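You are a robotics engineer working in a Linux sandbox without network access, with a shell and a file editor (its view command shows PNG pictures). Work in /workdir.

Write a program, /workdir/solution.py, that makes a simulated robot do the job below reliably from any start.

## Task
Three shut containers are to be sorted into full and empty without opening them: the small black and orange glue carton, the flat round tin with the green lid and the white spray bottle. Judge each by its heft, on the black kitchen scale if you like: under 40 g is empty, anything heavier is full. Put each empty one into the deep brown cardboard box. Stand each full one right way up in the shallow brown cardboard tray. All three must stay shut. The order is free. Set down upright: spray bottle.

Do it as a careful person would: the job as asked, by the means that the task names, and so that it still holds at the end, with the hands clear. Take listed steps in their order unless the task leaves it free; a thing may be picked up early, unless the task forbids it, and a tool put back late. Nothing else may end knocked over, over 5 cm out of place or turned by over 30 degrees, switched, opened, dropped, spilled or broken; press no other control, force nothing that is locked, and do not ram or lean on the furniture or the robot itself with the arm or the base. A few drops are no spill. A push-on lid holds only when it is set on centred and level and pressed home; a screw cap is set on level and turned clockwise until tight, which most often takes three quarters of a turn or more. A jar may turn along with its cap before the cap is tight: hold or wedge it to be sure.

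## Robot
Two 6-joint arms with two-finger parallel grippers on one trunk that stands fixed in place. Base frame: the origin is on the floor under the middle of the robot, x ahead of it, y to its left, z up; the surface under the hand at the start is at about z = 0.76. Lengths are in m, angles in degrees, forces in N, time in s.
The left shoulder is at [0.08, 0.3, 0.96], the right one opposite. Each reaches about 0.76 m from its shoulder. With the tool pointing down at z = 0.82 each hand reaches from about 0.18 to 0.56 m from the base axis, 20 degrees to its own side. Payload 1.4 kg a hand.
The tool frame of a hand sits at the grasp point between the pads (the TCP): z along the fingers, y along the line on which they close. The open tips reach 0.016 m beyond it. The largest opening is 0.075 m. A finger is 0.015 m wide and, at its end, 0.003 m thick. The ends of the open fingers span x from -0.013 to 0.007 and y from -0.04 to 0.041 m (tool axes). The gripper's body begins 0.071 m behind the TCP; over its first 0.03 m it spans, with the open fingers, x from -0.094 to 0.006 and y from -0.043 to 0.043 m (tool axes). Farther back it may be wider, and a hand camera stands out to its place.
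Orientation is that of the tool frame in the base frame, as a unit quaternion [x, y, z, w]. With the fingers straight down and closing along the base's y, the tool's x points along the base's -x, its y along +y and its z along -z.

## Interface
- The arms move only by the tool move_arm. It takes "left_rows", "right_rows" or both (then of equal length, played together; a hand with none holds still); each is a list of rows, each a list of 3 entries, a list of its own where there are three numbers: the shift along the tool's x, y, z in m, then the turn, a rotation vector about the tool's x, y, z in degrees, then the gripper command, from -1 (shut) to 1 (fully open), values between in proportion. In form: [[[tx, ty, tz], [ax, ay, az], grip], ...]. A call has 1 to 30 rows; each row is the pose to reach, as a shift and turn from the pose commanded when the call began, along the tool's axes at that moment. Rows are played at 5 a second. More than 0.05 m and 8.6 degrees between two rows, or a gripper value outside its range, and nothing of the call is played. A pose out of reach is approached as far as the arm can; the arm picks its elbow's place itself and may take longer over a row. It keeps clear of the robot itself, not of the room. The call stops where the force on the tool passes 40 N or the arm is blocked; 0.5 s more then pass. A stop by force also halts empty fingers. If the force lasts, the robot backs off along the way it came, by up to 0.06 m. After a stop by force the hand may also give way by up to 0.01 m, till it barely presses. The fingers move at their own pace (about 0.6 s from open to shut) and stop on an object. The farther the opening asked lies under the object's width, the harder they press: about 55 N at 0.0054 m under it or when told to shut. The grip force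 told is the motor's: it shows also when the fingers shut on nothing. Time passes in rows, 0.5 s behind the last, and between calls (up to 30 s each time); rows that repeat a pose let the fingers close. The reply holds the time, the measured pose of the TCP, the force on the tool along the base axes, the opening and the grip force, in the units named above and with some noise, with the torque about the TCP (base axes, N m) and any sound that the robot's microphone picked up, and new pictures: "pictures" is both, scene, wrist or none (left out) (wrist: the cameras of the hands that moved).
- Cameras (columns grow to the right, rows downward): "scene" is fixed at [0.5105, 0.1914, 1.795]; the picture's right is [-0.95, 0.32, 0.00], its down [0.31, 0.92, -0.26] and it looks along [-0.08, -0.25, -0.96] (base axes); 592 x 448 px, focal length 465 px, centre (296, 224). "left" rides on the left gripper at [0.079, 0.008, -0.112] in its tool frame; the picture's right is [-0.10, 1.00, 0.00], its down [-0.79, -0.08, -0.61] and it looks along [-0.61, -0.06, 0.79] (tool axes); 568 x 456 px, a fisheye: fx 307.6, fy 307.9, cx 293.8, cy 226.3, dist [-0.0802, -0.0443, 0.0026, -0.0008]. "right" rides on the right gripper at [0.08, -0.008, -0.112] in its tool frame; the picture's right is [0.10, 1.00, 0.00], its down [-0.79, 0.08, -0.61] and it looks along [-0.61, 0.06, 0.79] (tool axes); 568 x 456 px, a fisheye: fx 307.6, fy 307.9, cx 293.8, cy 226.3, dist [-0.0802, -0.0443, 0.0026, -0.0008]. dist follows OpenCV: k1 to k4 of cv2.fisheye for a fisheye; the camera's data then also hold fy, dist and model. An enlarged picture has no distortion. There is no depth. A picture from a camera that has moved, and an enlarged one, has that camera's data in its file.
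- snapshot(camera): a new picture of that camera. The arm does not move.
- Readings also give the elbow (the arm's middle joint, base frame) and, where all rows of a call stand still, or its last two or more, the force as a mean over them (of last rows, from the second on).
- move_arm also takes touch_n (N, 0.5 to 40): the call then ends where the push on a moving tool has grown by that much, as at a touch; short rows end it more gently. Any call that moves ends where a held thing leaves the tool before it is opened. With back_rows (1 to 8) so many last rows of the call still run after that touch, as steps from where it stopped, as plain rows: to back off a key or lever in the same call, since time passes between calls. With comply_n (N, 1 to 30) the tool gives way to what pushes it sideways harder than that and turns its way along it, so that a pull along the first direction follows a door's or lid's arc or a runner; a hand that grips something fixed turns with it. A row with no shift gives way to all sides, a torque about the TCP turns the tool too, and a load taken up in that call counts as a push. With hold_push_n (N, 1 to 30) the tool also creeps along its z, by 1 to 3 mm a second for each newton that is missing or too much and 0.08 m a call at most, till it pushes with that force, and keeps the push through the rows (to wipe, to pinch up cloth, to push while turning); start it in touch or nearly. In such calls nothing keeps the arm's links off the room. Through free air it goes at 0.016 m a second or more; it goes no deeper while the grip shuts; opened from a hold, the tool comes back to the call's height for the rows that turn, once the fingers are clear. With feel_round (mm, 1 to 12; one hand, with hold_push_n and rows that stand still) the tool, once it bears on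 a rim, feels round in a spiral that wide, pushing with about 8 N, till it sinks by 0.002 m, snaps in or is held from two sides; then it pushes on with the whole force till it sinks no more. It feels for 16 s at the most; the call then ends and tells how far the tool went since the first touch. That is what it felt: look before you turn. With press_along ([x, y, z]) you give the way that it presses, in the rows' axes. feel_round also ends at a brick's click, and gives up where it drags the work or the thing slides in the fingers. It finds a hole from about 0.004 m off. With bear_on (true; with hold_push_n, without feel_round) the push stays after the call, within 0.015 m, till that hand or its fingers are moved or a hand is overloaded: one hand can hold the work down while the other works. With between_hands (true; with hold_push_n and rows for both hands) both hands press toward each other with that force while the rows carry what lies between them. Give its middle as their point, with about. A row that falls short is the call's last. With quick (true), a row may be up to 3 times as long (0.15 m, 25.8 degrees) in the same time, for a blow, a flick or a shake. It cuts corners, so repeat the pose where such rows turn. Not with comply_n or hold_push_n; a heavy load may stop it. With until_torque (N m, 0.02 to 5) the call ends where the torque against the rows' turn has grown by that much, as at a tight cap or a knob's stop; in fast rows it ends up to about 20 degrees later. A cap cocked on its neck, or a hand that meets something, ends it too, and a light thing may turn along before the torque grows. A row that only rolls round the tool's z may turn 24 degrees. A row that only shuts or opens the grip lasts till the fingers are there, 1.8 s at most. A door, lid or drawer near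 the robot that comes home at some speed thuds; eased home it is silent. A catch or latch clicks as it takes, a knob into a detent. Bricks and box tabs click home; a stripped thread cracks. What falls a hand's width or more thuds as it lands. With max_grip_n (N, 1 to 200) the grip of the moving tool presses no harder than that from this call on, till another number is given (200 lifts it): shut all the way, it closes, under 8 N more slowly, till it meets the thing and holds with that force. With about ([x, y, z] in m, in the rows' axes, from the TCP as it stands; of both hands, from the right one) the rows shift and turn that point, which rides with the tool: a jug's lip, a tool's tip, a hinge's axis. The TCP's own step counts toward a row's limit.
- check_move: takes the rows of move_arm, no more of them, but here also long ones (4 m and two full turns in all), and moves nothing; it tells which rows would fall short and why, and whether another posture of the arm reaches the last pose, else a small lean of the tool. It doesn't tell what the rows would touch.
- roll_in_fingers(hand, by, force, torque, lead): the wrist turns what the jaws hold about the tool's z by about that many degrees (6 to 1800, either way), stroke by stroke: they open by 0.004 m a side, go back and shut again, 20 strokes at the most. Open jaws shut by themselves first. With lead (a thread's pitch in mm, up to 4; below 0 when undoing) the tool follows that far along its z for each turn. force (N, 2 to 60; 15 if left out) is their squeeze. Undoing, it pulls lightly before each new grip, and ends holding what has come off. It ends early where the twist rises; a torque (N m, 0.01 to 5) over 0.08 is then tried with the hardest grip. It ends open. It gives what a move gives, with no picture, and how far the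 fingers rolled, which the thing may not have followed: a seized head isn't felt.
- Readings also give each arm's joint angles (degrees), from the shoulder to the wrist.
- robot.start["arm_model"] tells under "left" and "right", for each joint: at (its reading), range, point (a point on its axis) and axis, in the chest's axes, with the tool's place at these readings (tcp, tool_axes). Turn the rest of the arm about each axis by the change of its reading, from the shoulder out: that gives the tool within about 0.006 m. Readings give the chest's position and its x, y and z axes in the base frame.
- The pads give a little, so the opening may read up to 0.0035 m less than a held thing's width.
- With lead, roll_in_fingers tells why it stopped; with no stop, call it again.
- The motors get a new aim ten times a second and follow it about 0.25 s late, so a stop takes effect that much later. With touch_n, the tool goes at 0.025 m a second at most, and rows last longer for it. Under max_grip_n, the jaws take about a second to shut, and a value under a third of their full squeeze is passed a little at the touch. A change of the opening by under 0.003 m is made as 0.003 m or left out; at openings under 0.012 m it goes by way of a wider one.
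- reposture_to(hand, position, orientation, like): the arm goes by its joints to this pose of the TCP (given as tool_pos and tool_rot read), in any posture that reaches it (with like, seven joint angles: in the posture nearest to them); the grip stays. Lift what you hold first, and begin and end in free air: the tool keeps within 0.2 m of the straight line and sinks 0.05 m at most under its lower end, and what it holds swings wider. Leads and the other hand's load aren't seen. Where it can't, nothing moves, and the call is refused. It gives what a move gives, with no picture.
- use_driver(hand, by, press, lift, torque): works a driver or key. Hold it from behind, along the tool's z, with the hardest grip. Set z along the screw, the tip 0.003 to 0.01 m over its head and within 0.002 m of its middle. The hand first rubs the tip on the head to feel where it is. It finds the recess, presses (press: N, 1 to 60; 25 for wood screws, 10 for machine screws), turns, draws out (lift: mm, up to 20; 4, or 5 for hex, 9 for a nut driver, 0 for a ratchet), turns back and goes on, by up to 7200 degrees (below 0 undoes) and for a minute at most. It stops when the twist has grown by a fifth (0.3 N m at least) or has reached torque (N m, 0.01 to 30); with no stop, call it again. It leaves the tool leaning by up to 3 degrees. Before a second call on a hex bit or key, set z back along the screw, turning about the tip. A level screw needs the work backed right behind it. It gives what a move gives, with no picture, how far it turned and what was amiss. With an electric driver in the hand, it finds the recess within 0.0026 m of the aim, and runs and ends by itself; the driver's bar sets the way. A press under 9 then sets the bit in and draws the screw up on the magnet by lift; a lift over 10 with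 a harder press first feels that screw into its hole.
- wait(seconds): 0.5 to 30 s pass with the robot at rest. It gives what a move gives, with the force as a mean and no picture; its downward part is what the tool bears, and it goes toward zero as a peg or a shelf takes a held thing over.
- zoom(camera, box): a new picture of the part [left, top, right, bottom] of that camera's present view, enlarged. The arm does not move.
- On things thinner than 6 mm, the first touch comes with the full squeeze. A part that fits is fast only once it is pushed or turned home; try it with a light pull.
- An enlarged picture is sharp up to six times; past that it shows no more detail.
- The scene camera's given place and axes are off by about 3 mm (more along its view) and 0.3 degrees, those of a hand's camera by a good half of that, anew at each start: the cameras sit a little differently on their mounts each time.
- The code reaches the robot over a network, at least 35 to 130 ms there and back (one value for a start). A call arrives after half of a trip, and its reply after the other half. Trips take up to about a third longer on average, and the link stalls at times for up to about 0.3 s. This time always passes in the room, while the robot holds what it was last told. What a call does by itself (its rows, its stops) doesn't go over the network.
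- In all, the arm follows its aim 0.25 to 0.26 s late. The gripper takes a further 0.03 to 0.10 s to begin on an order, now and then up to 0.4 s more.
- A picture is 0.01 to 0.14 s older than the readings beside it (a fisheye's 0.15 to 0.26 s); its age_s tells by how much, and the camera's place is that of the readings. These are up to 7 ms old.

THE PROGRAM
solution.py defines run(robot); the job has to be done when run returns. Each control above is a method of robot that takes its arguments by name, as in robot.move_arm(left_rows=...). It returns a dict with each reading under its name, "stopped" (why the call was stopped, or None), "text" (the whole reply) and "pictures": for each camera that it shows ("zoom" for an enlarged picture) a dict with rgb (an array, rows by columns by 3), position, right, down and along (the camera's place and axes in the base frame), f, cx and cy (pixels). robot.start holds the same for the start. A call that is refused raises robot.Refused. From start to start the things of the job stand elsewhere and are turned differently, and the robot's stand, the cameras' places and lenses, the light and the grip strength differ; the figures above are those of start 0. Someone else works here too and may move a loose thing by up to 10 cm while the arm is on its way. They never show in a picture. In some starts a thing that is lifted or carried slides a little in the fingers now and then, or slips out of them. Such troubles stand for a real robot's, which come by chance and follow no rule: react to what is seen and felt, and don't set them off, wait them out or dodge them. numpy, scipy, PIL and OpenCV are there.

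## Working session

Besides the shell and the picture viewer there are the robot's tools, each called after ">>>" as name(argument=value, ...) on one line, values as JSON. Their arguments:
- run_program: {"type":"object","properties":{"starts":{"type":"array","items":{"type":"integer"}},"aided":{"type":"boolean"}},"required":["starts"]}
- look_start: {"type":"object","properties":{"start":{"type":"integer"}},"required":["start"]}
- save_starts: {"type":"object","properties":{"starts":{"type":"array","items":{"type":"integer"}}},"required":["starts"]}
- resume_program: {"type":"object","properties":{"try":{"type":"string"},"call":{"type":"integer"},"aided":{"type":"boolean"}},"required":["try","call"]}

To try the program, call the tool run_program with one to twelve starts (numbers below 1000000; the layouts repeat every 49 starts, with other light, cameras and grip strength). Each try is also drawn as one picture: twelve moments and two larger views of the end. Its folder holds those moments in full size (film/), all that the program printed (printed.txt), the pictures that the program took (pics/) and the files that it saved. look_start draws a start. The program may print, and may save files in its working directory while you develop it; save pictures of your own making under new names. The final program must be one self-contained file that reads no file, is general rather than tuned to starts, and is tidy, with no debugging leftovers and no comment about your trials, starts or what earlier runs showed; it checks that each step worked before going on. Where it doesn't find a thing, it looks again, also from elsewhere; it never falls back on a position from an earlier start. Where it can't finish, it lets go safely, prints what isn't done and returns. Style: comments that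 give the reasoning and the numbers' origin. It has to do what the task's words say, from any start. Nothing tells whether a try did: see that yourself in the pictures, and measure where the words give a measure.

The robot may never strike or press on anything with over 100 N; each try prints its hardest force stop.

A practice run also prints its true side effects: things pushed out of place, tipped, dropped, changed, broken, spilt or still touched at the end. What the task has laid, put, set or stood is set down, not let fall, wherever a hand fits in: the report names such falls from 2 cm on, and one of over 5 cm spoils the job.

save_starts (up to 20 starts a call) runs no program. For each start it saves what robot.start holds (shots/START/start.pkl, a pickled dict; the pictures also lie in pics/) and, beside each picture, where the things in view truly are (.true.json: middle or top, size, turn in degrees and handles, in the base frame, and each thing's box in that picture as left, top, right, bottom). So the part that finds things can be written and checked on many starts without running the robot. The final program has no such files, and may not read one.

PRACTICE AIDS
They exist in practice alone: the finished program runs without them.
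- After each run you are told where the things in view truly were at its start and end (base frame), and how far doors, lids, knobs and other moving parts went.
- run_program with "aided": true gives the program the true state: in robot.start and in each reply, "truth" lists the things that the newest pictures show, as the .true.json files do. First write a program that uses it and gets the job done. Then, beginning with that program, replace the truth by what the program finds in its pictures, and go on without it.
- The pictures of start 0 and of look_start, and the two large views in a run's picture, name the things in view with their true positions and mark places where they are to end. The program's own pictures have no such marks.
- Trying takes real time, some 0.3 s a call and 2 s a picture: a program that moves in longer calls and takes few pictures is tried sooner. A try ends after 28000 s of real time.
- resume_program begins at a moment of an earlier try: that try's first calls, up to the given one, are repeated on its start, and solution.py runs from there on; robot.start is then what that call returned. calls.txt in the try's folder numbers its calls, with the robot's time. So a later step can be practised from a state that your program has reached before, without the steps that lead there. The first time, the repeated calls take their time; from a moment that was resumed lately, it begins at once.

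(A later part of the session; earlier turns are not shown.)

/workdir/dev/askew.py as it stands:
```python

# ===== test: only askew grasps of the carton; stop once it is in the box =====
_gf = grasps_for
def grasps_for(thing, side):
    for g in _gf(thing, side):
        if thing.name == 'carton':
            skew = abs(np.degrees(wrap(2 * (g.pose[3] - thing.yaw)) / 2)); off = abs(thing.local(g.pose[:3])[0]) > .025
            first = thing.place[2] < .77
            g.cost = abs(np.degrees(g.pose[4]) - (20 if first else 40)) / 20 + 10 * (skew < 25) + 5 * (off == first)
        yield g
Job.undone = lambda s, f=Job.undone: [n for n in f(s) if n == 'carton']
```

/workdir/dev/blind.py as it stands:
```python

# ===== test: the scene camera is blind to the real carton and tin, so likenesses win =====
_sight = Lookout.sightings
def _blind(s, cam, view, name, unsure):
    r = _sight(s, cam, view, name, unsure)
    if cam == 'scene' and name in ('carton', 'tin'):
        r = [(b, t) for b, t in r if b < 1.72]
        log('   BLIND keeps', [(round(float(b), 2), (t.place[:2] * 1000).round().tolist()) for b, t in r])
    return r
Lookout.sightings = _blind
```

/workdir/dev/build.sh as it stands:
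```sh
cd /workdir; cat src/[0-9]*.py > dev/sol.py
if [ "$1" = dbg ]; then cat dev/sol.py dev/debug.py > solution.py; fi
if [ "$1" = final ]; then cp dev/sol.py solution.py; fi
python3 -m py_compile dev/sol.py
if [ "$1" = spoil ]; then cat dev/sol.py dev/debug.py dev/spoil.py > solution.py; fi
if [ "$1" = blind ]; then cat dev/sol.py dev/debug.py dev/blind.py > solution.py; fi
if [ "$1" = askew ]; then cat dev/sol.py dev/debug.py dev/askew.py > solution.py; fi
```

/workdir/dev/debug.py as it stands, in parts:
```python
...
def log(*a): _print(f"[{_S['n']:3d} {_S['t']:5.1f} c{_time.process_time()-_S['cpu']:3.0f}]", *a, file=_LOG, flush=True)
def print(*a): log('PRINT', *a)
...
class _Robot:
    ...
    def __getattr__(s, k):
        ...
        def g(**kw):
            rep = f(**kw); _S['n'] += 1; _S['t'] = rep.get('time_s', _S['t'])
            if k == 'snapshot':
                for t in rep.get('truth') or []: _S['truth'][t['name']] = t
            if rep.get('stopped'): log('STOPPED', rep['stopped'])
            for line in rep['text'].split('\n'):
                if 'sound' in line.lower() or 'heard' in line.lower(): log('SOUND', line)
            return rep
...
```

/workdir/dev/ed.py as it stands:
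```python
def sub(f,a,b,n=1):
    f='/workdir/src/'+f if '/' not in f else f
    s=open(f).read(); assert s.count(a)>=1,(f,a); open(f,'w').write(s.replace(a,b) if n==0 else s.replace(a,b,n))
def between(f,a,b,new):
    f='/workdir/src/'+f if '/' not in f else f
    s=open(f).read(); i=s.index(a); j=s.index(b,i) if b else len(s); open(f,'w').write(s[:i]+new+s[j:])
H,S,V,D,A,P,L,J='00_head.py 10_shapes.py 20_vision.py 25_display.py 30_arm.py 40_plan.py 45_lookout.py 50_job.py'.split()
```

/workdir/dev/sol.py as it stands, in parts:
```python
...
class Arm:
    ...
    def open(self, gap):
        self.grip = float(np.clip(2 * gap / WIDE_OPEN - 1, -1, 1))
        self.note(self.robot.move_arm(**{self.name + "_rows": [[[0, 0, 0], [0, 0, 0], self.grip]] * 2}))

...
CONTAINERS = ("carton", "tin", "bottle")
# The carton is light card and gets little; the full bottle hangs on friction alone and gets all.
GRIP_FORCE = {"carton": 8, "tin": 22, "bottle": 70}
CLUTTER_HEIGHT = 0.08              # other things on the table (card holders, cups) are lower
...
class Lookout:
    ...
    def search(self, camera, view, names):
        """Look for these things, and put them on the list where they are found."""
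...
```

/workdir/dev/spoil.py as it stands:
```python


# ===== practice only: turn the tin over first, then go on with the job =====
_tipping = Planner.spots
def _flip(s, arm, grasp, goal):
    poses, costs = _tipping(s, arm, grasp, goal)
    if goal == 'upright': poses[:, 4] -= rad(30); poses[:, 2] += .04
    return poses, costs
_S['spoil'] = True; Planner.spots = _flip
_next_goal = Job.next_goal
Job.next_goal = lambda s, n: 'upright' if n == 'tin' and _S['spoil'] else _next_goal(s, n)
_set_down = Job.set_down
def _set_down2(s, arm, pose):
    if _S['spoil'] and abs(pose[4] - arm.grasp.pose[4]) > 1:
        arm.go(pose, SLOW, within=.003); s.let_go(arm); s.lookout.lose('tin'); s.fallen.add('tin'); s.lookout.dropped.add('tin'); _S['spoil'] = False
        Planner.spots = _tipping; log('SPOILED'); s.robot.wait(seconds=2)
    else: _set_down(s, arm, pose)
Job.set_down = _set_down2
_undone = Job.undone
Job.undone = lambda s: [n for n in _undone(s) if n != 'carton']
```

>>> resume_program(try="runs/040_start147", call=48)

```text
start 147: the program ran to its end; ended at 310 s after 146 calls; force stops 0; side effects: glue box broken; glue box is still touched; picture: runs/046_start147/film.png
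truly, at the start (base frame, m): glue box middle [0.405, -0.13, 0.773], turned 92.0 degrees; packing box middle [0.53, -0.27, 0.802], turned 90.0 degrees; needle tin middle [0.6, -0.1, 0.768], turned 90.0 degrees; carton lid top [0.587, 0.18, 0.764], turned -89.0 degrees; spray bottle middle [0.623, 0.0, 0.895], turned 180.0 degrees; glue box flap middle [0.407, -0.18, 0.777], turned to 90.0 degrees (shut 90.0, open 0.0); box lid middle [0.587, 0.18, 0.772], turned -89.0 degrees; kitchen scale middle [0.53, -0.52, 0.769], turned -90.0 degrees; kitchen scale tare button middle [0.444, -0.575, 0.779], slid to -0.0 (shut 0.0, open 0.002); tin lid middle [0.6, -0.1, 0.774], turned 90.0 degrees; mixing cup middle [0.7, 0.25, 0.781], turned 90.0 degrees; slotted base middle [0.72, -0.36, 0.763], turned 94.0 degrees; glue cap middle [0.77, 0.306, 0.771], turned -144.0 degrees; spray bottle trigger middle [0.659, 0.0, 0.985], turned to -0.0 degrees (shut 0.0, open 20.0); napkin holder middle [0.765, -0.125, 0.797], turned 93.0 degrees; napkin holder middle [0.765, 0.125, 0.797], turned 88.0 degrees
truly, at the end (base frame, m): glue box middle [0.401, -0.131, 0.773], turned 92.0 degrees; packing box middle [0.53, -0.27, 0.802], turned 90.0 degrees; needle tin middle [0.6, -0.1, 0.768], turned 90.0 degrees; carton lid top [0.587, 0.18, 0.764], turned -89.0 degrees; spray bottle middle [0.623, 0.0, 0.895], turned 180.0 degrees; glue box flap middle [0.403, -0.181, 0.777], turned to 90.0 degrees (shut 90.0, open 0.0); tin lid middle [0.6, -0.1, 0.774], turned 90.0 degrees; box lid middle [0.587, 0.18, 0.772], turned -89.0 degrees; napkin holder middle [0.765, -0.125, 0.797], turned 93.0 degrees; napkin holder middle [0.778, 0.0, 0.797], turned 86.0 degrees; slotted base middle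 [0.72, -0.36, 0.763], turned 94.0 degrees; kitchen scale middle [0.53, -0.52, 0.769], turned -90.0 degrees; napkin holder middle [0.842, -0.127, 0.797], turned 89.0 degrees; napkin holder middle [0.765, 0.125, 0.797], turned 88.0 degrees
truly, parts that move: glue box flap turns from 90 (shut) to 0 (open) degrees: 90 at the start, 90 to 90 on the way, 90 at the end; kitchen scale tare button slides from 0 (shut) to 2 (open) mm: -0 at the start, -0 to -0 on the way, -0 at the end; spray bottle trigger turns from 0 (shut) to 20 (open) degrees: -0 at the start, -0 to -0 on the way, -0 at the end
shut 1 33.60/3.6 33.60/5.2 33.40/6.0 33.40/5.6 33.60/5.8 33.40/5.4 33.80/1.6 34.00/1.2
shut 2 33.60/3.5 34.00/1.2 33.40/6.1 33.40/5.9 33.40/6.4 33.40/6.6 33.40/6.0 33.40/5.7
to 36 limit 3 35.50/0.0 34.60/0.0 34.60/0.1 34.60/0.1
to 34.6 limit 3 35.50/0.1 33.80/2.0 34.00/1.4 34.00/0.4
to 34.3 limit 3 33.60/3.8 34.80/0.0 34.00/0.6 35.20/0.0
to 34.0 limit 3 33.60/3.5 34.00/0.7 34.00/0.7 34.00/0.6
to 33.7 limit 3 33.60/3.5 34.00/1.4 33.40/7.2 34.40/0.0
to 33.4 limit 3 34.40/0.0 33.80/2.2 33.10/11.4 33.40/6.5
to 33.1 limit 3 33.80/2.4 31.20/5.5 CRACK 33.80/0.1 33.80/0.1
to 36 limit 7 35.90/0.1 35.90/0.1 36.90/0.1 36.90/0.0
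to 34.6 limit 7 33.80/0.1 35.90/0.0 33.80/0.1 33.80/0.1
to 34.3 limit 7 34.80/0.1 33.60/0.0 34.80/0.1 33.80/0.0
to 34.0 limit 7 32.90/0.1 33.80/0.1 34.80/0.1 33.80/0.0
to 33.7 limit 7 32.90/0.0 33.80/0.1 33.80/0.2 35.00/0.0
to 33.4 limit 7 32.90/0.1 33.80/0.1 32.30/0.0 34.40/0.0
to 33.1 limit 7 34.40/0.0 33.40/0.1 33.40/0.1 34.40/0.0
time_s: 310.3
left_tool_pos: [0.2041, 0.5069, 1.3115]
left_tool_rot: [-0.379, 0.725, 0.266, 0.51]
left_contact_force: [-0.9, -0.6, 0.0]
left_mean force: [0.23, -0.14, -0.18]
left_torque: [-0.01, 0.0, 0.02]
left_finger_gap: 0.075
left_gripper_force: 0.1
left_joint angles: [-55.1, -20.2, 0.0, 60.2, 69.7, 90.1, 0.1]
left_elbow: [0.0189, 0.2421, 1.208]
right_tool_pos: [0.3985, -0.1302, 0.7817]
right_tool_rot: [0.708, -0.7, 0.044, 0.084]
right_contact_force: [-0.1, 0.1, -0.4]
right_mean force: [0.1, 0.02, -0.11]
right_torque: [0.0, -0.03, 0.03]
right_finger_gap: 0.0298
right_gripper_force: 6.0
right_joint angles: [35.0, 48.0, 0.0, 85.8, 54.8, 96.7, -55.1]
right_elbow: [0.2369, -0.1761, 1.137]
right joints allow a turn about the tool's z of: [180.0, -60.0]
chest position: [0.0, -0.0002, 0.9599]
chest axes: [[1.0, 0.0, 0.0], [0.0, 1.0, 0.0], [0.0, 0.0, 1.0]]
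```

```bash
cd /workdir; cat > solution.py <<'EOF'
def run(robot):
    def grip(gap, n=4, **k):
        r = robot.move_arm(right_rows=[[[0, 0, 0], [0, 0, 0], 2 * gap / 75 - 1]] * n, **k)
        return "%.1f/%.1f%s" % (r["right_finger_gap"] * 1000, r["right_gripper_force"], " CRACK" * ("crack" in r["text"]))
    for f in (2, 3):
        out = []
        for k in range(12):
            out.append(grip(0, max_grip_n=f))
            if k % 4 == 0:
                robot.move_arm(right_rows=[[[0, 0, -0.002 * min(i, 15 - i)], [0, 0, 0], -1] for i in range(16)]); out.append("(" + grip(0) + ")")
            grip(75 - k * 0.37, 2)
        print("shut", f, *out)
EOF
```

```text
(no output)
```

>>> resume_program(try="runs/041_start148", call=43)

```text
start 148: the program ran to its end; ended at 271 s after 60 calls; force stops 0; side effects: glue box broken; picture: runs/047_start148/film.png
truly, at the start (base frame, m): glue box middle [0.428, 0.083, 0.773], turned -32.0 degrees; packing box middle [0.427, -0.226, 0.802], turned 27.0 degrees; needle tin middle [0.55, -0.05, 0.768], turned 90.0 degrees; carton lid top [0.465, 0.319, 0.764], turned 137.0 degrees; spray bottle middle [0.614, 0.062, 0.895], turned -87.0 degrees; box lid middle [0.465, 0.319, 0.772], turned 137.0 degrees; glue box flap middle [0.385, 0.109, 0.777], turned to 90.0 degrees (shut 90.0, open 0.0); kitchen scale middle [0.48, -0.47, 0.769], turned -90.0 degrees; kitchen scale tare button middle [0.394, -0.525, 0.779], slid to -0.0 (shut 0.0, open 0.002); mixing cup middle [0.65, 0.3, 0.781], turned 90.0 degrees; slotted base middle [0.67, -0.31, 0.763], turned 94.0 degrees; spray bottle trigger middle [0.612, 0.099, 0.985], turned to -0.0 degrees (shut 0.0, open 20.0); tin lid middle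 [0.55, -0.05, 0.774], turned 90.0 degrees; glue cap middle [0.72, 0.356, 0.771], turned -144.0 degrees; napkin holder middle [0.715, 0.175, 0.797], turned 88.0 degrees; engraved panel middle [0.708, -0.473, 0.761], turned 96.0 degrees
truly, at the end (base frame, m): glue box middle [0.427, 0.079, 0.773], turned -2.0 degrees; packing box middle [0.427, -0.226, 0.802], turned 27.0 degrees; needle tin middle [0.55, -0.05, 0.768], turned 90.0 degrees; carton lid top [0.465, 0.319, 0.764], turned 137.0 degrees; spray bottle middle [0.614, 0.062, 0.895], turned -87.0 degrees; glue box flap middle [0.376, 0.08, 0.777], turned to 90.0 degrees (shut 90.0, open 0.0); tin lid middle [0.55, -0.05, 0.774], turned 90.0 degrees; box lid middle [0.465, 0.319, 0.772], turned 137.0 degrees; napkin holder middle [0.728, 0.05, 0.797], turned 86.0 degrees; napkin holder middle [0.715, 0.175, 0.797], turned 88.0 degrees; mixing cup middle [0.65, 0.3, 0.781], turned 90.0 degrees; napkin holder middle [0.715, -0.075, 0.797], turned 93.0 degrees; glue cap middle [0.72, 0.356, 0.771], turned -144.0 degrees; glue tube middle [0.757, 0.375, 0.766], turned -144.0 degrees
truly, parts that move: glue box flap turns from 90 (shut) to 0 (open) degrees: 90 at the start, 90 to 90 on the way, 90 at the end; kitchen scale tare button slides from 0 (shut) to 2 (open) mm: -0 at the start, -0 to -0 on the way, -0 at the end; spray bottle trigger turns from 0 (shut) to 20 (open) degrees: -0 at the start, -0 to -0 on the way, -0 at the end
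shut 2 33.6/3.7 (33.6/3.8) 33.6/3.4 33.6/4.0 33.8/0.9 31.2/6.3 (31.2/6.5) 31.5/3.3 31.5/2.9 31.5/3.3 30.8/3.9 CRACK (30.6/4.5) 30.8/3.5 30.6/4.1 30.0/4.0
shut 3 28.9/6.0 (28.9/6.7) 29.3/3.3 29.3/2.7 29.1/5.1 29.1/6.2 (29.1/6.2) 28.9/5.7 28.9/6.6 28.9/6.6 28.7/6.4 (28.7/6.1) 28.3/6.4 28.1/6.6 27.9/7.0
```

```bash
cd /workdir; python3 - <<'EOF'
import glob,re,collections,numpy as np
rows=[]
for f in sorted(glob.glob('runs/0[2-4]*/log.txt')):
    cur=None;k=0
    for l in open(f):
        m=re.search(r'TAKE (\w+) (\w+)',l)
        if m: cur=m[2]; hand=m[1]
        m=re.search(r'shut gap ([\d.]+) \[(.*)\]',l)
        if m and cur=='carton':
            p=[float(x) for x in m[2].split()]; s=int(f.split('start')[1].split('/')[0])
            rows.append((s,k,float(m[1]),p[2]-(778 if p[2]>795 else 760),p[4],hand=='left')); k+=1
R=np.array(rows,float); first=R[R[:,1]==0]
print('first grasp by tilt')
for t in sorted(set(np.round(first[:,4]/10)*10)):
    g=first[np.round(first[:,4]/10)*10==t]; print(t,len(g),'mean %.2f'%g[:,2].mean(),np.sort(g[:,2])[:12])
print('by height'); 
for lo in range(18,32,2):
    g=first[(first[:,3]>=lo)&(first[:,3]<lo+2)]
    if len(g): print(lo,len(g),'mean %.2f'%g[:,2].mean(),np.sort(g[:,2])[:12])
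print('left',np.sort(first[first[:,5]==1][:,2]))
by=collections.defaultdict(list)
for r in rows: by[r[0]].append(r)
for s,v in sorted(by.items()):
    if sum(r[1]==0 for r in v)>1 or min(r[2] for r in v)<32.4: print(s,' '.join('%s%.1f(t%.0f)'%('| ' if r[1]==0 else '',r[2],r[4]) for r in v))
EOF
```

```text
first grasp by tilt
-20.0 1 mean 32.70 [32.7]
-10.0 10 mean 33.59 [33.  33.1 33.1 33.1 33.2 33.3 33.5 33.5 33.5 36.6]
-0.0 20 mean 33.03 [32.2 32.4 32.4 32.5 32.8 33.  33.  33.  33.1 33.1 33.1 33.2]
10.0 33 mean 33.08 [32.1 32.4 32.5 32.6 32.6 32.7 32.7 32.7 32.9 32.9 33.  33. ]
20.0 29 mean 33.06 [30.2 32.6 32.6 32.7 32.9 32.9 32.9 33.  33.  33.1 33.1 33.1]
30.0 12 mean 33.03 [31.  33.  33.  33.1 33.1 33.1 33.2 33.3 33.3 33.4 33.4 33.5]
40.0 7 mean 32.93 [32.3 32.6 33.  33.1 33.1 33.2 33.2]
50.0 1 mean 32.50 [32.5]
by height
18 3 mean 32.93 [32.4 33.1 33.3]
20 29 mean 32.99 [31.  32.2 32.4 32.5 32.5 32.6 32.7 32.8 32.9 32.9 33.  33. ]
22 50 mean 33.14 [30.2 32.1 32.4 32.6 32.6 32.7 32.7 32.7 32.9 33.  33.  33. ]
24 30 mean 33.13 [32.3 32.6 32.6 32.7 32.9 32.9 33.  33.  33.  33.  33.  33.1]
28 1 mean 32.50 [32.5]
left [32.5 32.7 32.9 33.1 33.1 33.3 33.4]
0 | 33.1(t-10) 33.5(t-10) | 33.5(t-10) 33.5(t30) | 33.5(t-10) 33.5(t30)
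4 | 33.3(t10) 32.9(t10) | 33.3(t-0) 33.3(t10)
6 | 33.1(t-10) 33.1(t-0) | 33.4(t10) 33.1(t-0)
7 | 32.6(t10) 31.9(t-0)
13 | 33.1(t20) 32.6(t10) 32.8(t10) | 33.1(t30) 32.8(t10)
14 | 32.5(t50) 32.2(t20) 32.2(t20)
24 | 32.7(t20) 32.3(t20)
26 | 32.3(t40) 31.9(t20)
35 | 32.7(t10) 32.1(t10) 32.1(t10)
43 | 33.0(t-10) 32.2(t-0)
98 | 33.1(t20) 33.4(t20) | 33.1(t-10) 33.6(t20)
99 | 32.4(t-0) 32.0(t-0) | 32.4(t0) 32.0(t0)
114 | 32.1(t10) 31.8(t10)
116 | 33.0(t0) 33.0(t-10) | 36.6(t-10) 33.1(t20) 33.1(t10)
121 | 32.2(t-0) 31.9(t0) | 32.5(t-0) 32.2(t10)
124 | 33.0(t40) 32.3(t10) | 33.0(t30) 33.0(t30) 33.0(t20)
128 | 33.6(t10) 33.6(t10) | 33.6(t10) 33.6(t10)
134 | 32.9(t10) 33.1(t10) | 32.9(t20) 33.1(t10)
145 | 33.5(t10) 33.2(t10) | 33.5(t20) 33.2(t40)
147 | 33.3(t-10) | 33.3(t30) 33.4(t40)
148 | 31.0(t30) 31.0(t0) | 30.2(t20) 31.2(t40)
149 | 33.2(t20) 33.2(t20) | 33.2(t20) 33.2(t40)
154 | 33.3(t-0) 32.3(t10)
```

```bash
cd /workdir/dev; python3 - <<'EOF'
from ed import *
sub(P,'''# The carton is light card and gets little; the full bottle hangs on friction alone and gets all.
GRIP_FORCE = {"carton": 8, "tin": 22, "bottle": 70}''','''# Light card can dent from 5 N on, and the jaws pass their limit by up to 4 N at the touch, so the
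# carton gets very little. The full bottle hangs on friction alone and gets all.
GRIP_FORCE = {"carton": 2, "tin": 22, "bottle": 70}''')
s=open('debug.py').read()
s=s.replace("            if rep.get('stopped')","            if kw.get('max_grip_n'): log('   force', rep['left_gripper_force'], rep['right_gripper_force'])\n            if rep.get('stopped')")
open('debug.py','w').write(s)
EOF
cd ..; sh dev/build.sh askew; python3 - <<'EOF'
import glob,re,collections
res=collections.defaultdict(list)
for f in sorted(glob.glob('runs/03[0-9]*/log.txt')+glob.glob('runs/040*/log.txt')):
    cur=None
    for l in open(f):
        m=re.search(r'TAKE \w+ (\w+)',l)
        if m: cur=m[1]
        m=re.search(r'shut gap ([\d.]+)',l)
        if m: res[cur].append(round(float(m[1])*2)/2)
for k in ('tin','bottle'): print(k,sorted(collections.Counter(res[k]).items()))
EOF
```

```text
tin [(0.0, 1), (9.0, 1), (64.0, 11), (64.5, 18), (65.0, 76), (65.5, 133), (66.0, 54)]
bottle [(24.0, 101), (29.0, 2)]
```

>>> run_program(starts=[148,114,121,99,26,7])

```text
start 148: the program ran to its end; ended at 243 s after 109 calls; force stops 0; side effects: none; picture: runs/048_start148/film.png
truly, at the start (base frame, m): glue box middle [0.428, 0.083, 0.773], turned -32.0 degrees; packing box middle [0.427, -0.226, 0.802], turned 27.0 degrees; needle tin middle [0.55, -0.05, 0.768], turned 90.0 degrees; carton lid top [0.465, 0.319, 0.764], turned 137.0 degrees; spray bottle middle [0.614, 0.062, 0.895], turned -87.0 degrees; box lid middle [0.465, 0.319, 0.772], turned 137.0 degrees; glue box flap middle [0.385, 0.109, 0.777], turned to 90.0 degrees (shut 90.0, open 0.0); kitchen scale middle [0.48, -0.47, 0.769], turned -90.0 degrees; kitchen scale tare button middle [0.394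, -0.525, 0.779], slid to -0.0 (shut 0.0, open 0.002); mixing cup middle [0.65, 0.3, 0.781], turned 90.0 degrees; slotted base middle [0.67, -0.31, 0.763], turned 94.0 degrees; spray bottle trigger middle [0.612, 0.099, 0.985], turned to -0.0 degrees (shut 0.0, open 20.0); tin lid middle [0.55, -0.05, 0.774], turned 90.0 degrees; glue cap middle [0.72, 0.356, 0.771], turned -144.0 degrees; napkin holder middle [0.715, 0.175, 0.797], turned 88.0 degrees; engraved panel middle [0.708, -0.473, 0.761], turned 96.0 degrees
truly, at the end (base frame, m): glue box middle [0.461, -0.211, 0.777], turned -153.0 degrees; packing box middle [0.428, -0.226, 0.802], turned 27.0 degrees; needle tin middle [0.55, -0.05, 0.768], turned 90.0 degrees; carton lid top [0.465, 0.319, 0.764], turned 137.0 degrees; spray bottle middle [0.614, 0.062, 0.895], turned -87.0 degrees
truly, parts that move: glue box flap turns from 90 (shut) to 0 (open) degrees: 90 at the start, 90 to 90 on the way, 90 at the end; kitchen scale tare button slides from 0 (shut) to 2 (open) mm: -0 at the start, -0 to -0 on the way, -0 at the end; spray bottle trigger turns from 0 (shut) to 20 (open) degrees: -0 at the start, -0 to -0 on the way, -0 at the end
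calls 109 time 242.7 cpu 56

start 114: the program ran to its end; ended at 198 s after 91 calls; force stops 0; side effects: none; picture: runs/048_start114/film.png
truly, at the start (base frame, m): glue box middle [0.447, 0.0, 0.773], turned -180.0 degrees; packing box middle [0.39, -0.212, 0.802], turned -84.0 degrees; needle tin middle [0.55, -0.05, 0.768], turned 90.0 degrees; carton lid top [0.465, 0.34, 0.764], turned -64.0 degrees; spray bottle middle [0.445, 0.127, 0.895], turned 45.0 degrees; kitchen scale middle [0.48, -0.47, 0.769], turned -90.0 degrees; kitchen scale tare button middle [0.394, -0.525, 0.779], slid to -0.0 (shut 0.0, open 0.002); slotted base middle [0.67, -0.31, 0.763], turned 94.0 degrees; tin lid middle [0.55, -0.05, 0.774], turned 90.0 degrees; glue box flap middle [0.497, 0.0, 0.777], turned to 90.0 degrees (shut 90.0, open 0.0); box lid middle [0.465, 0.34, 0.772], turned -64.0 degrees; engraved panel middle [0.708, -0.473, 0.761], turned 96.0 degrees; napkin holder middle [0.715, -0.075, 0.797], turned 93.0 degrees; plain panel middle [0.698, -0.597, 0.761], turned 85.0 degrees
truly, at the end (base frame, m): glue box middle [0.386, -0.174, 0.777], turned -84.0 degrees; packing box middle [0.39, -0.212, 0.802], turned -84.0 degrees; carton lid top [0.465, 0.34, 0.764], turned -64.0 degrees; spray bottle middle [0.445, 0.127, 0.895], turned 45.0 degrees
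truly, parts that move: kitchen scale tare button slides from 0 (shut) to 2 (open) mm: -0 at the start, -0 to -0 on the way, -0 at the end; glue box flap turns from 90 (shut) to 0 (open) degrees: 90 at the start, 90 to 90 on the way, 90 at the end; spray bottle trigger turns from 0 (shut) to 20 (open) degrees: -0 at the start, -0 to -0 on the way, -0 at the end
calls 91 time 197.7 cpu 43

start 121: the program ran to its end; ended at 189 s after 96 calls; force stops 0; side effects: none; picture: runs/048_start121/film.png
truly, at the start (base frame, m): glue box middle [0.414, -0.053, 0.773], turned -16.0 degrees; packing box middle [0.453, -0.265, 0.802], turned 4.0 degrees; needle tin middle [0.55, -0.05, 0.768], turned 90.0 degrees; carton lid top [0.434, 0.234, 0.764], turned 94.0 degrees; spray bottle middle [0.573, 0.05, 0.895], turned 180.0 degrees; box lid middle [0.434, 0.234, 0.772], turned 94.0 degrees; kitchen scale middle [0.48, -0.47, 0.769], turned -90.0 degrees; kitchen scale tare button middle [0.394, -0.525, 0.779], slid to -0.0 (shut 0.0, open 0.002); mixing cup middle [0.65, 0.3, 0.781], turned 90.0 degrees; glue box flap middle [0.366, -0.039, 0.777], turned to 90.0 degrees (shut 90.0, open 0.0); slotted base middle [0.67, -0.31, 0.763], turned 94.0 degrees; tin lid middle [0.55, -0.05, 0.774], turned 90.0 degrees; spray bottle trigger middle [0.609, 0.05, 0.985], turned to -0.0 degrees (shut 0.0, open 20.0); glue cap middle [0.72, 0.356, 0.771], turned -144.0 degrees; napkin holder middle [0.715, 0.175, 0.797], turned 88.0 degrees; engraved panel middle [0.708, -0.473, 0.761], turned 96.0 degrees
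truly, at the end (base frame, m): glue box middle [0.494, -0.251, 0.777], turned 13.0 degrees; packing box middle [0.454, -0.265, 0.802], turned 4.0 degrees; needle tin middle [0.55, -0.05, 0.768], turned 90.0 degrees; carton lid top [0.434, 0.234, 0.764], turned 94.0 degrees; spray bottle middle [0.573, 0.05, 0.895], turned 180.0 degrees
truly, parts that move: kitchen scale tare button slides from 0 (shut) to 2 (open) mm: -0 at the start, -0 to -0 on the way, -0 at the end; glue box flap turns from 90 (shut) to 0 (open) degrees: 90 at the start, 90 to 90 on the way, 90 at the end; spray bottle trigger turns from 0 (shut) to 20 (open) degrees: -0 at the start, -0 to -0 on the way, -0 at the end
calls 96 time 189.0 cpu 45

start 99: the program ran to its end; ended at 253 s after 110 calls; force stops 0; side effects: none; picture: runs/048_start99/film.png
truly, at the start (base frame, m): glue box middle [0.428, 0.083, 0.773], turned -32.0 degrees; packing box middle [0.427, -0.226, 0.802], turned 27.0 degrees; carton lid top [0.465, 0.319, 0.764], turned 137.0 degrees; spray bottle middle [0.614, 0.062, 0.895], turned -87.0 degrees; kitchen scale middle [0.48, -0.47, 0.769], turned -90.0 degrees; kitchen scale tare button middle [0.394, -0.525, 0.779], slid to -0.0 (shut 0.0, open 0.002); slotted base middle [0.67, -0.31, 0.763], turned 94.0 degrees; glue box flap middle [0.385, 0.109, 0.777], turned to 90.0 degrees (shut 90.0, open 0.0); tin lid middle [0.55, -0.05, 0.774], turned 90.0 degrees; engraved panel middle [0.708, -0.473, 0.761], turned 96.0 degrees; spray bottle trigger middle [0.612, 0.099, 0.985], turned to -0.0 degrees (shut 0.0, open 20.0); box lid middle [0.465, 0.319, 0.772], turned 137.0 degrees; napkin holder middle [0.715, -0.075, 0.797], turned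 93.0 degrees; plain panel middle [0.698, -0.597, 0.761], turned 85.0 degrees
truly, at the end (base frame, m): glue box middle [0.456, -0.21, 0.777], turned -153.0 degrees; packing box middle [0.427, -0.226, 0.802], turned 27.0 degrees; needle tin middle [0.55, -0.05, 0.768], turned 90.0 degrees; carton lid top [0.465, 0.319, 0.764], turned 137.0 degrees; spray bottle middle [0.614, 0.062, 0.895], turned -87.0 degrees
truly, parts that move: kitchen scale tare button slides from 0 (shut) to 2 (open) mm: -0 at the start, -0 to -0 on the way, -0 at the end; glue box flap turns from 90 (shut) to 0 (open) degrees: 90 at the start, 90 to 90 on the way, 90 at the end; spray bottle trigger turns from 0 (shut) to 20 (open) degrees: -0 at the start, -0 to -0 on the way, -0 at the end
calls 110 time 252.7 cpu 58

start 26: the program ran to its end; ended at 204 s after 98 calls; force stops 0; side effects: none; picture: runs/048_start26/film.png
truly, at the start (base frame, m): glue box middle [0.493, 0.066, 0.773], turned -8.0 degrees; packing box middle [0.539, -0.289, 0.802], turned -158.0 degrees; needle tin middle [0.6, -0.1, 0.768], turned 90.0 degrees; carton lid top [0.56, 0.243, 0.764], turned -78.0 degrees; spray bottle middle [0.648, -0.003, 0.895], turned 2.0 degrees; box lid middle [0.56, 0.243, 0.772], turned -78.0 degrees; glue box flap middle [0.443, 0.073, 0.777], turned to 90.0 degrees (shut 90.0, open 0.0); kitchen scale middle [0.53, -0.52, 0.769], turned -90.0 degrees; kitchen scale tare button middle [0.444, -0.575, 0.779], slid to -0.0 (shut 0.0, open 0.002); tin lid middle [0.6, -0.1, 0.774], turned 90.0 degrees; mixing cup middle [0.7, 0.25, 0.781], turned 90.0 degrees; slotted base middle [0.72, -0.36, 0.763], turned 94.0 degrees; spray bottle trigger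 middle [0.611, -0.004, 0.985], turned to -0.0 degrees (shut 0.0, open 20.0); glue cap middle [0.77, 0.306, 0.771], turned -144.0 degrees; napkin holder middle [0.765, -0.125, 0.797], turned 93.0 degrees; napkin holder middle [0.765, 0.125, 0.797], turned 88.0 degrees
truly, at the end (base frame, m): glue box middle [0.567, -0.28, 0.777], turned 22.0 degrees; packing box middle [0.54, -0.289, 0.802], turned -158.0 degrees; needle tin middle [0.6, -0.1, 0.768], turned 90.0 degrees; carton lid top [0.56, 0.243, 0.764], turned -78.0 degrees; spray bottle middle [0.648, -0.003, 0.895], turned 2.0 degrees
truly, parts that move: glue box flap turns from 90 (shut) to 0 (open) degrees: 90 at the start, 90 to 90 on the way, 90 at the end; kitchen scale tare button slides from 0 (shut) to 2 (open) mm: -0 at the start, -0 to -0 on the way, -0 at the end; spray bottle trigger turns from 0 (shut) to 20 (open) degrees: -0 at the start, -0 to -0 on the way, -0 at the end
calls 98 time 203.6 cpu 47

start 7: the program ran to its end; ended at 196 s after 95 calls; force stops 0; side effects: none; picture: runs/048_start7/film.png
truly, at the start (base frame, m): glue box middle [0.379, 0.043, 0.773], turned -94.0 degrees; packing box middle [0.418, -0.172, 0.802], turned -22.0 degrees; needle tin middle [0.55, 0.0, 0.768], turned 90.0 degrees; carton lid top [0.52, 0.353, 0.764], turned 96.0 degrees; spray bottle middle [0.595, 0.094, 0.895], turned -5.0 degrees; kitchen scale middle [0.48, -0.42, 0.769], turned -90.0 degrees; box lid middle [0.52, 0.353, 0.772], turned 96.0 degrees; kitchen scale tare button middle [0.394, -0.475, 0.779], slid to -0.0 (shut 0.0, open 0.002); glue box flap middle [0.382, 0.093, 0.777], turned to 90.0 degrees (shut 90.0, open 0.0); spray bottle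 trigger middle [0.558, 0.098, 0.985], turned to -0.0 degrees (shut 0.0, open 20.0); mixing cup middle [0.65, 0.35, 0.781], turned 90.0 degrees; slotted base middle [0.67, -0.26, 0.763], turned 94.0 degrees; napkin holder middle [0.715, 0.225, 0.797], turned 88.0 degrees; tin lid middle [0.55, 0.0, 0.774], turned 90.0 degrees; engraved panel middle [0.708, -0.423, 0.761], turned 96.0 degrees; napkin holder middle [0.728, 0.1, 0.797], turned 86.0 degrees
truly, at the end (base frame, m): glue box middle [0.446, -0.184, 0.777], turned 157.0 degrees; packing box middle [0.418, -0.172, 0.802], turned -22.0 degrees; needle tin middle [0.55, 0.0, 0.768], turned 90.0 degrees; carton lid top [0.52, 0.353, 0.764], turned 96.0 degrees; spray bottle middle [0.595, 0.094, 0.895], turned -5.0 degrees
truly, parts that move: kitchen scale tare button slides from 0 (shut) to 2 (open) mm: -0 at the start, -0 to -0 on the way, -0 at the end; glue box flap turns from 90 (shut) to 0 (open) degrees: 90 at the start, 90 to 90 on the way, 90 at the end; spray bottle trigger turns from 0 (shut) to 20 (open) degrees: -0 at the start, -0 to -0 on the way, -0 at the end
calls 95 time 195.8 cpu 47
```

```bash
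cd /workdir; cat dev/build.sh; ls runs | tail -20; wc -l src/*.py
```

```text
cd /workdir; cat src/[0-9]*.py > dev/sol.py
if [ "$1" = dbg ]; then cat dev/sol.py dev/debug.py > solution.py; fi
if [ "$1" = final ]; then cp dev/sol.py solution.py; fi
python3 -m py_compile dev/sol.py
if [ "$1" = spoil ]; then cat dev/sol.py dev/debug.py dev/spoil.py > solution.py; fi
if [ "$1" = blind ]; then cat dev/sol.py dev/debug.py dev/blind.py > solution.py; fi
if [ "$1" = askew ]; then cat dev/sol.py dev/debug.py dev/askew.py > solution.py; fi
040_start152
040_start153
040_start154
040_start155
041_start145
041_start147
041_start148
041_start149
042_start148
043_start147
044_start148
045_start147
046_start147
047_start148
048_start114
048_start121
048_start148
048_start26
048_start7
048_start99
    57 src/00_head.py
   245 src/10_shapes.py
   271 src/20_vision.py
    55 src/25_display.py
   315 src/30_arm.py
   434 src/40_plan.py
   184 src/45_lookout.py
   342 src/50_job.py
  1903 total
```

```bash
cd /workdir; for f in runs/048_*/log.txt; do echo == $f; grep -i "shut\|force\|PRINT\|SOUND" $f | cut -c1-160 | head -24; done
```

```text
== runs/048_start114/log.txt
[ 43  99.2 c 30]    force 0.1 4.0
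[ 43  99.2 c 30]    shut gap 33.6 [442.    3.4 784.3 -30.1  10.1]
[ 61 127.7 c 35] PRINT The carton weighs 6 g.
[ 74 157.3 c 39]    force 0.0 4.2
[ 74 157.3 c 39]    shut gap 33.6 [ 477.9 -506.6  802.3  -60.    39.9]
[ 91 197.7 c 43] PRINT All three are sorted.
== runs/048_start121/log.txt
[ 51 100.1 c 29]    force 0.0 3.2
[ 51 100.1 c 29]    shut gap 33.6 [414.2 -54.2 782.8 -45.4  20.3]
[ 67 126.0 c 35] PRINT The carton weighs 6 g.
[ 80 155.6 c 39]    force 0.0 6.9
[ 80 155.6 c 39]    shut gap 38.9 [ 468.2 -445.5  801.   -14.1   39.7]
[ 96 189.0 c 45] PRINT All three are sorted.
== runs/048_start148/log.txt
[ 43  97.1 c 32] PRINT Trying again: the carton isn't where it seemed to be.
[ 62 151.3 c 41]    force 0.2 4.7
[ 62 151.3 c 41]    shut gap 33.8 [406.2  -7.1 784.8 -25.3  20.1]
[ 79 178.3 c 46] PRINT The carton weighs 6 g.
[ 93 210.2 c 52]    force 0.0 3.7
[ 93 210.2 c 52]    shut gap 31.7 [ 481.3 -437.8  800.5   59.1   40.1]
[109 242.7 c 56] PRINT All three are sorted.
== runs/048_start26/log.txt
[ 48 106.2 c 31]    force 0.0 3.5
[ 48 106.2 c 31]    shut gap 33.7 [490.3  62.  784.   22.9  30. ]
[ 66 136.3 c 37] PRINT The carton weighs 6 g.
[ 81 169.6 c 42]    force 0.0 5.5
[ 81 169.6 c 42]    shut gap 32.6 [ 506.6 -506.1  802.2    0.6   40.1]
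[ 98 203.6 c 47] PRINT All three are sorted.
== runs/048_start7/log.txt
[ 49 104.7 c 31]    force 0.0 5.6
[ 49 104.7 c 31]    shut gap 33.0 [375.5  38.2 782.5  55.5   9.7]
[ 67 133.0 c 39] PRINT The carton weighs 6 g.
[ 79 162.2 c 42]    force 0.0 2.6
[ 79 162.2 c 42]    shut gap 33.2 [ 521.2 -412.8  801.6  -31.3   40.1]
[ 95 195.8 c 47] PRINT All three are sorted.
== runs/048_start99/log.txt
[ 44  99.1 c 33] PRINT Trying again: the carton isn't where it seemed to be.
[ 63 155.0 c 41]    force 0.0 4.5
[ 63 155.0 c 41]    shut gap 33.8 [402.   17.8 784.1  97.5  20.2]
[ 81 187.2 c 49] PRINT The carton weighs 6 g.
[ 94 219.3 c 54]    force 0.0 5.5
[ 94 219.3 c 54]    shut gap 32.8 [ 505.9 -448.5  801.2   -0.6   39.6]
[110 252.7 c 58] PRINT All three are sorted.
```

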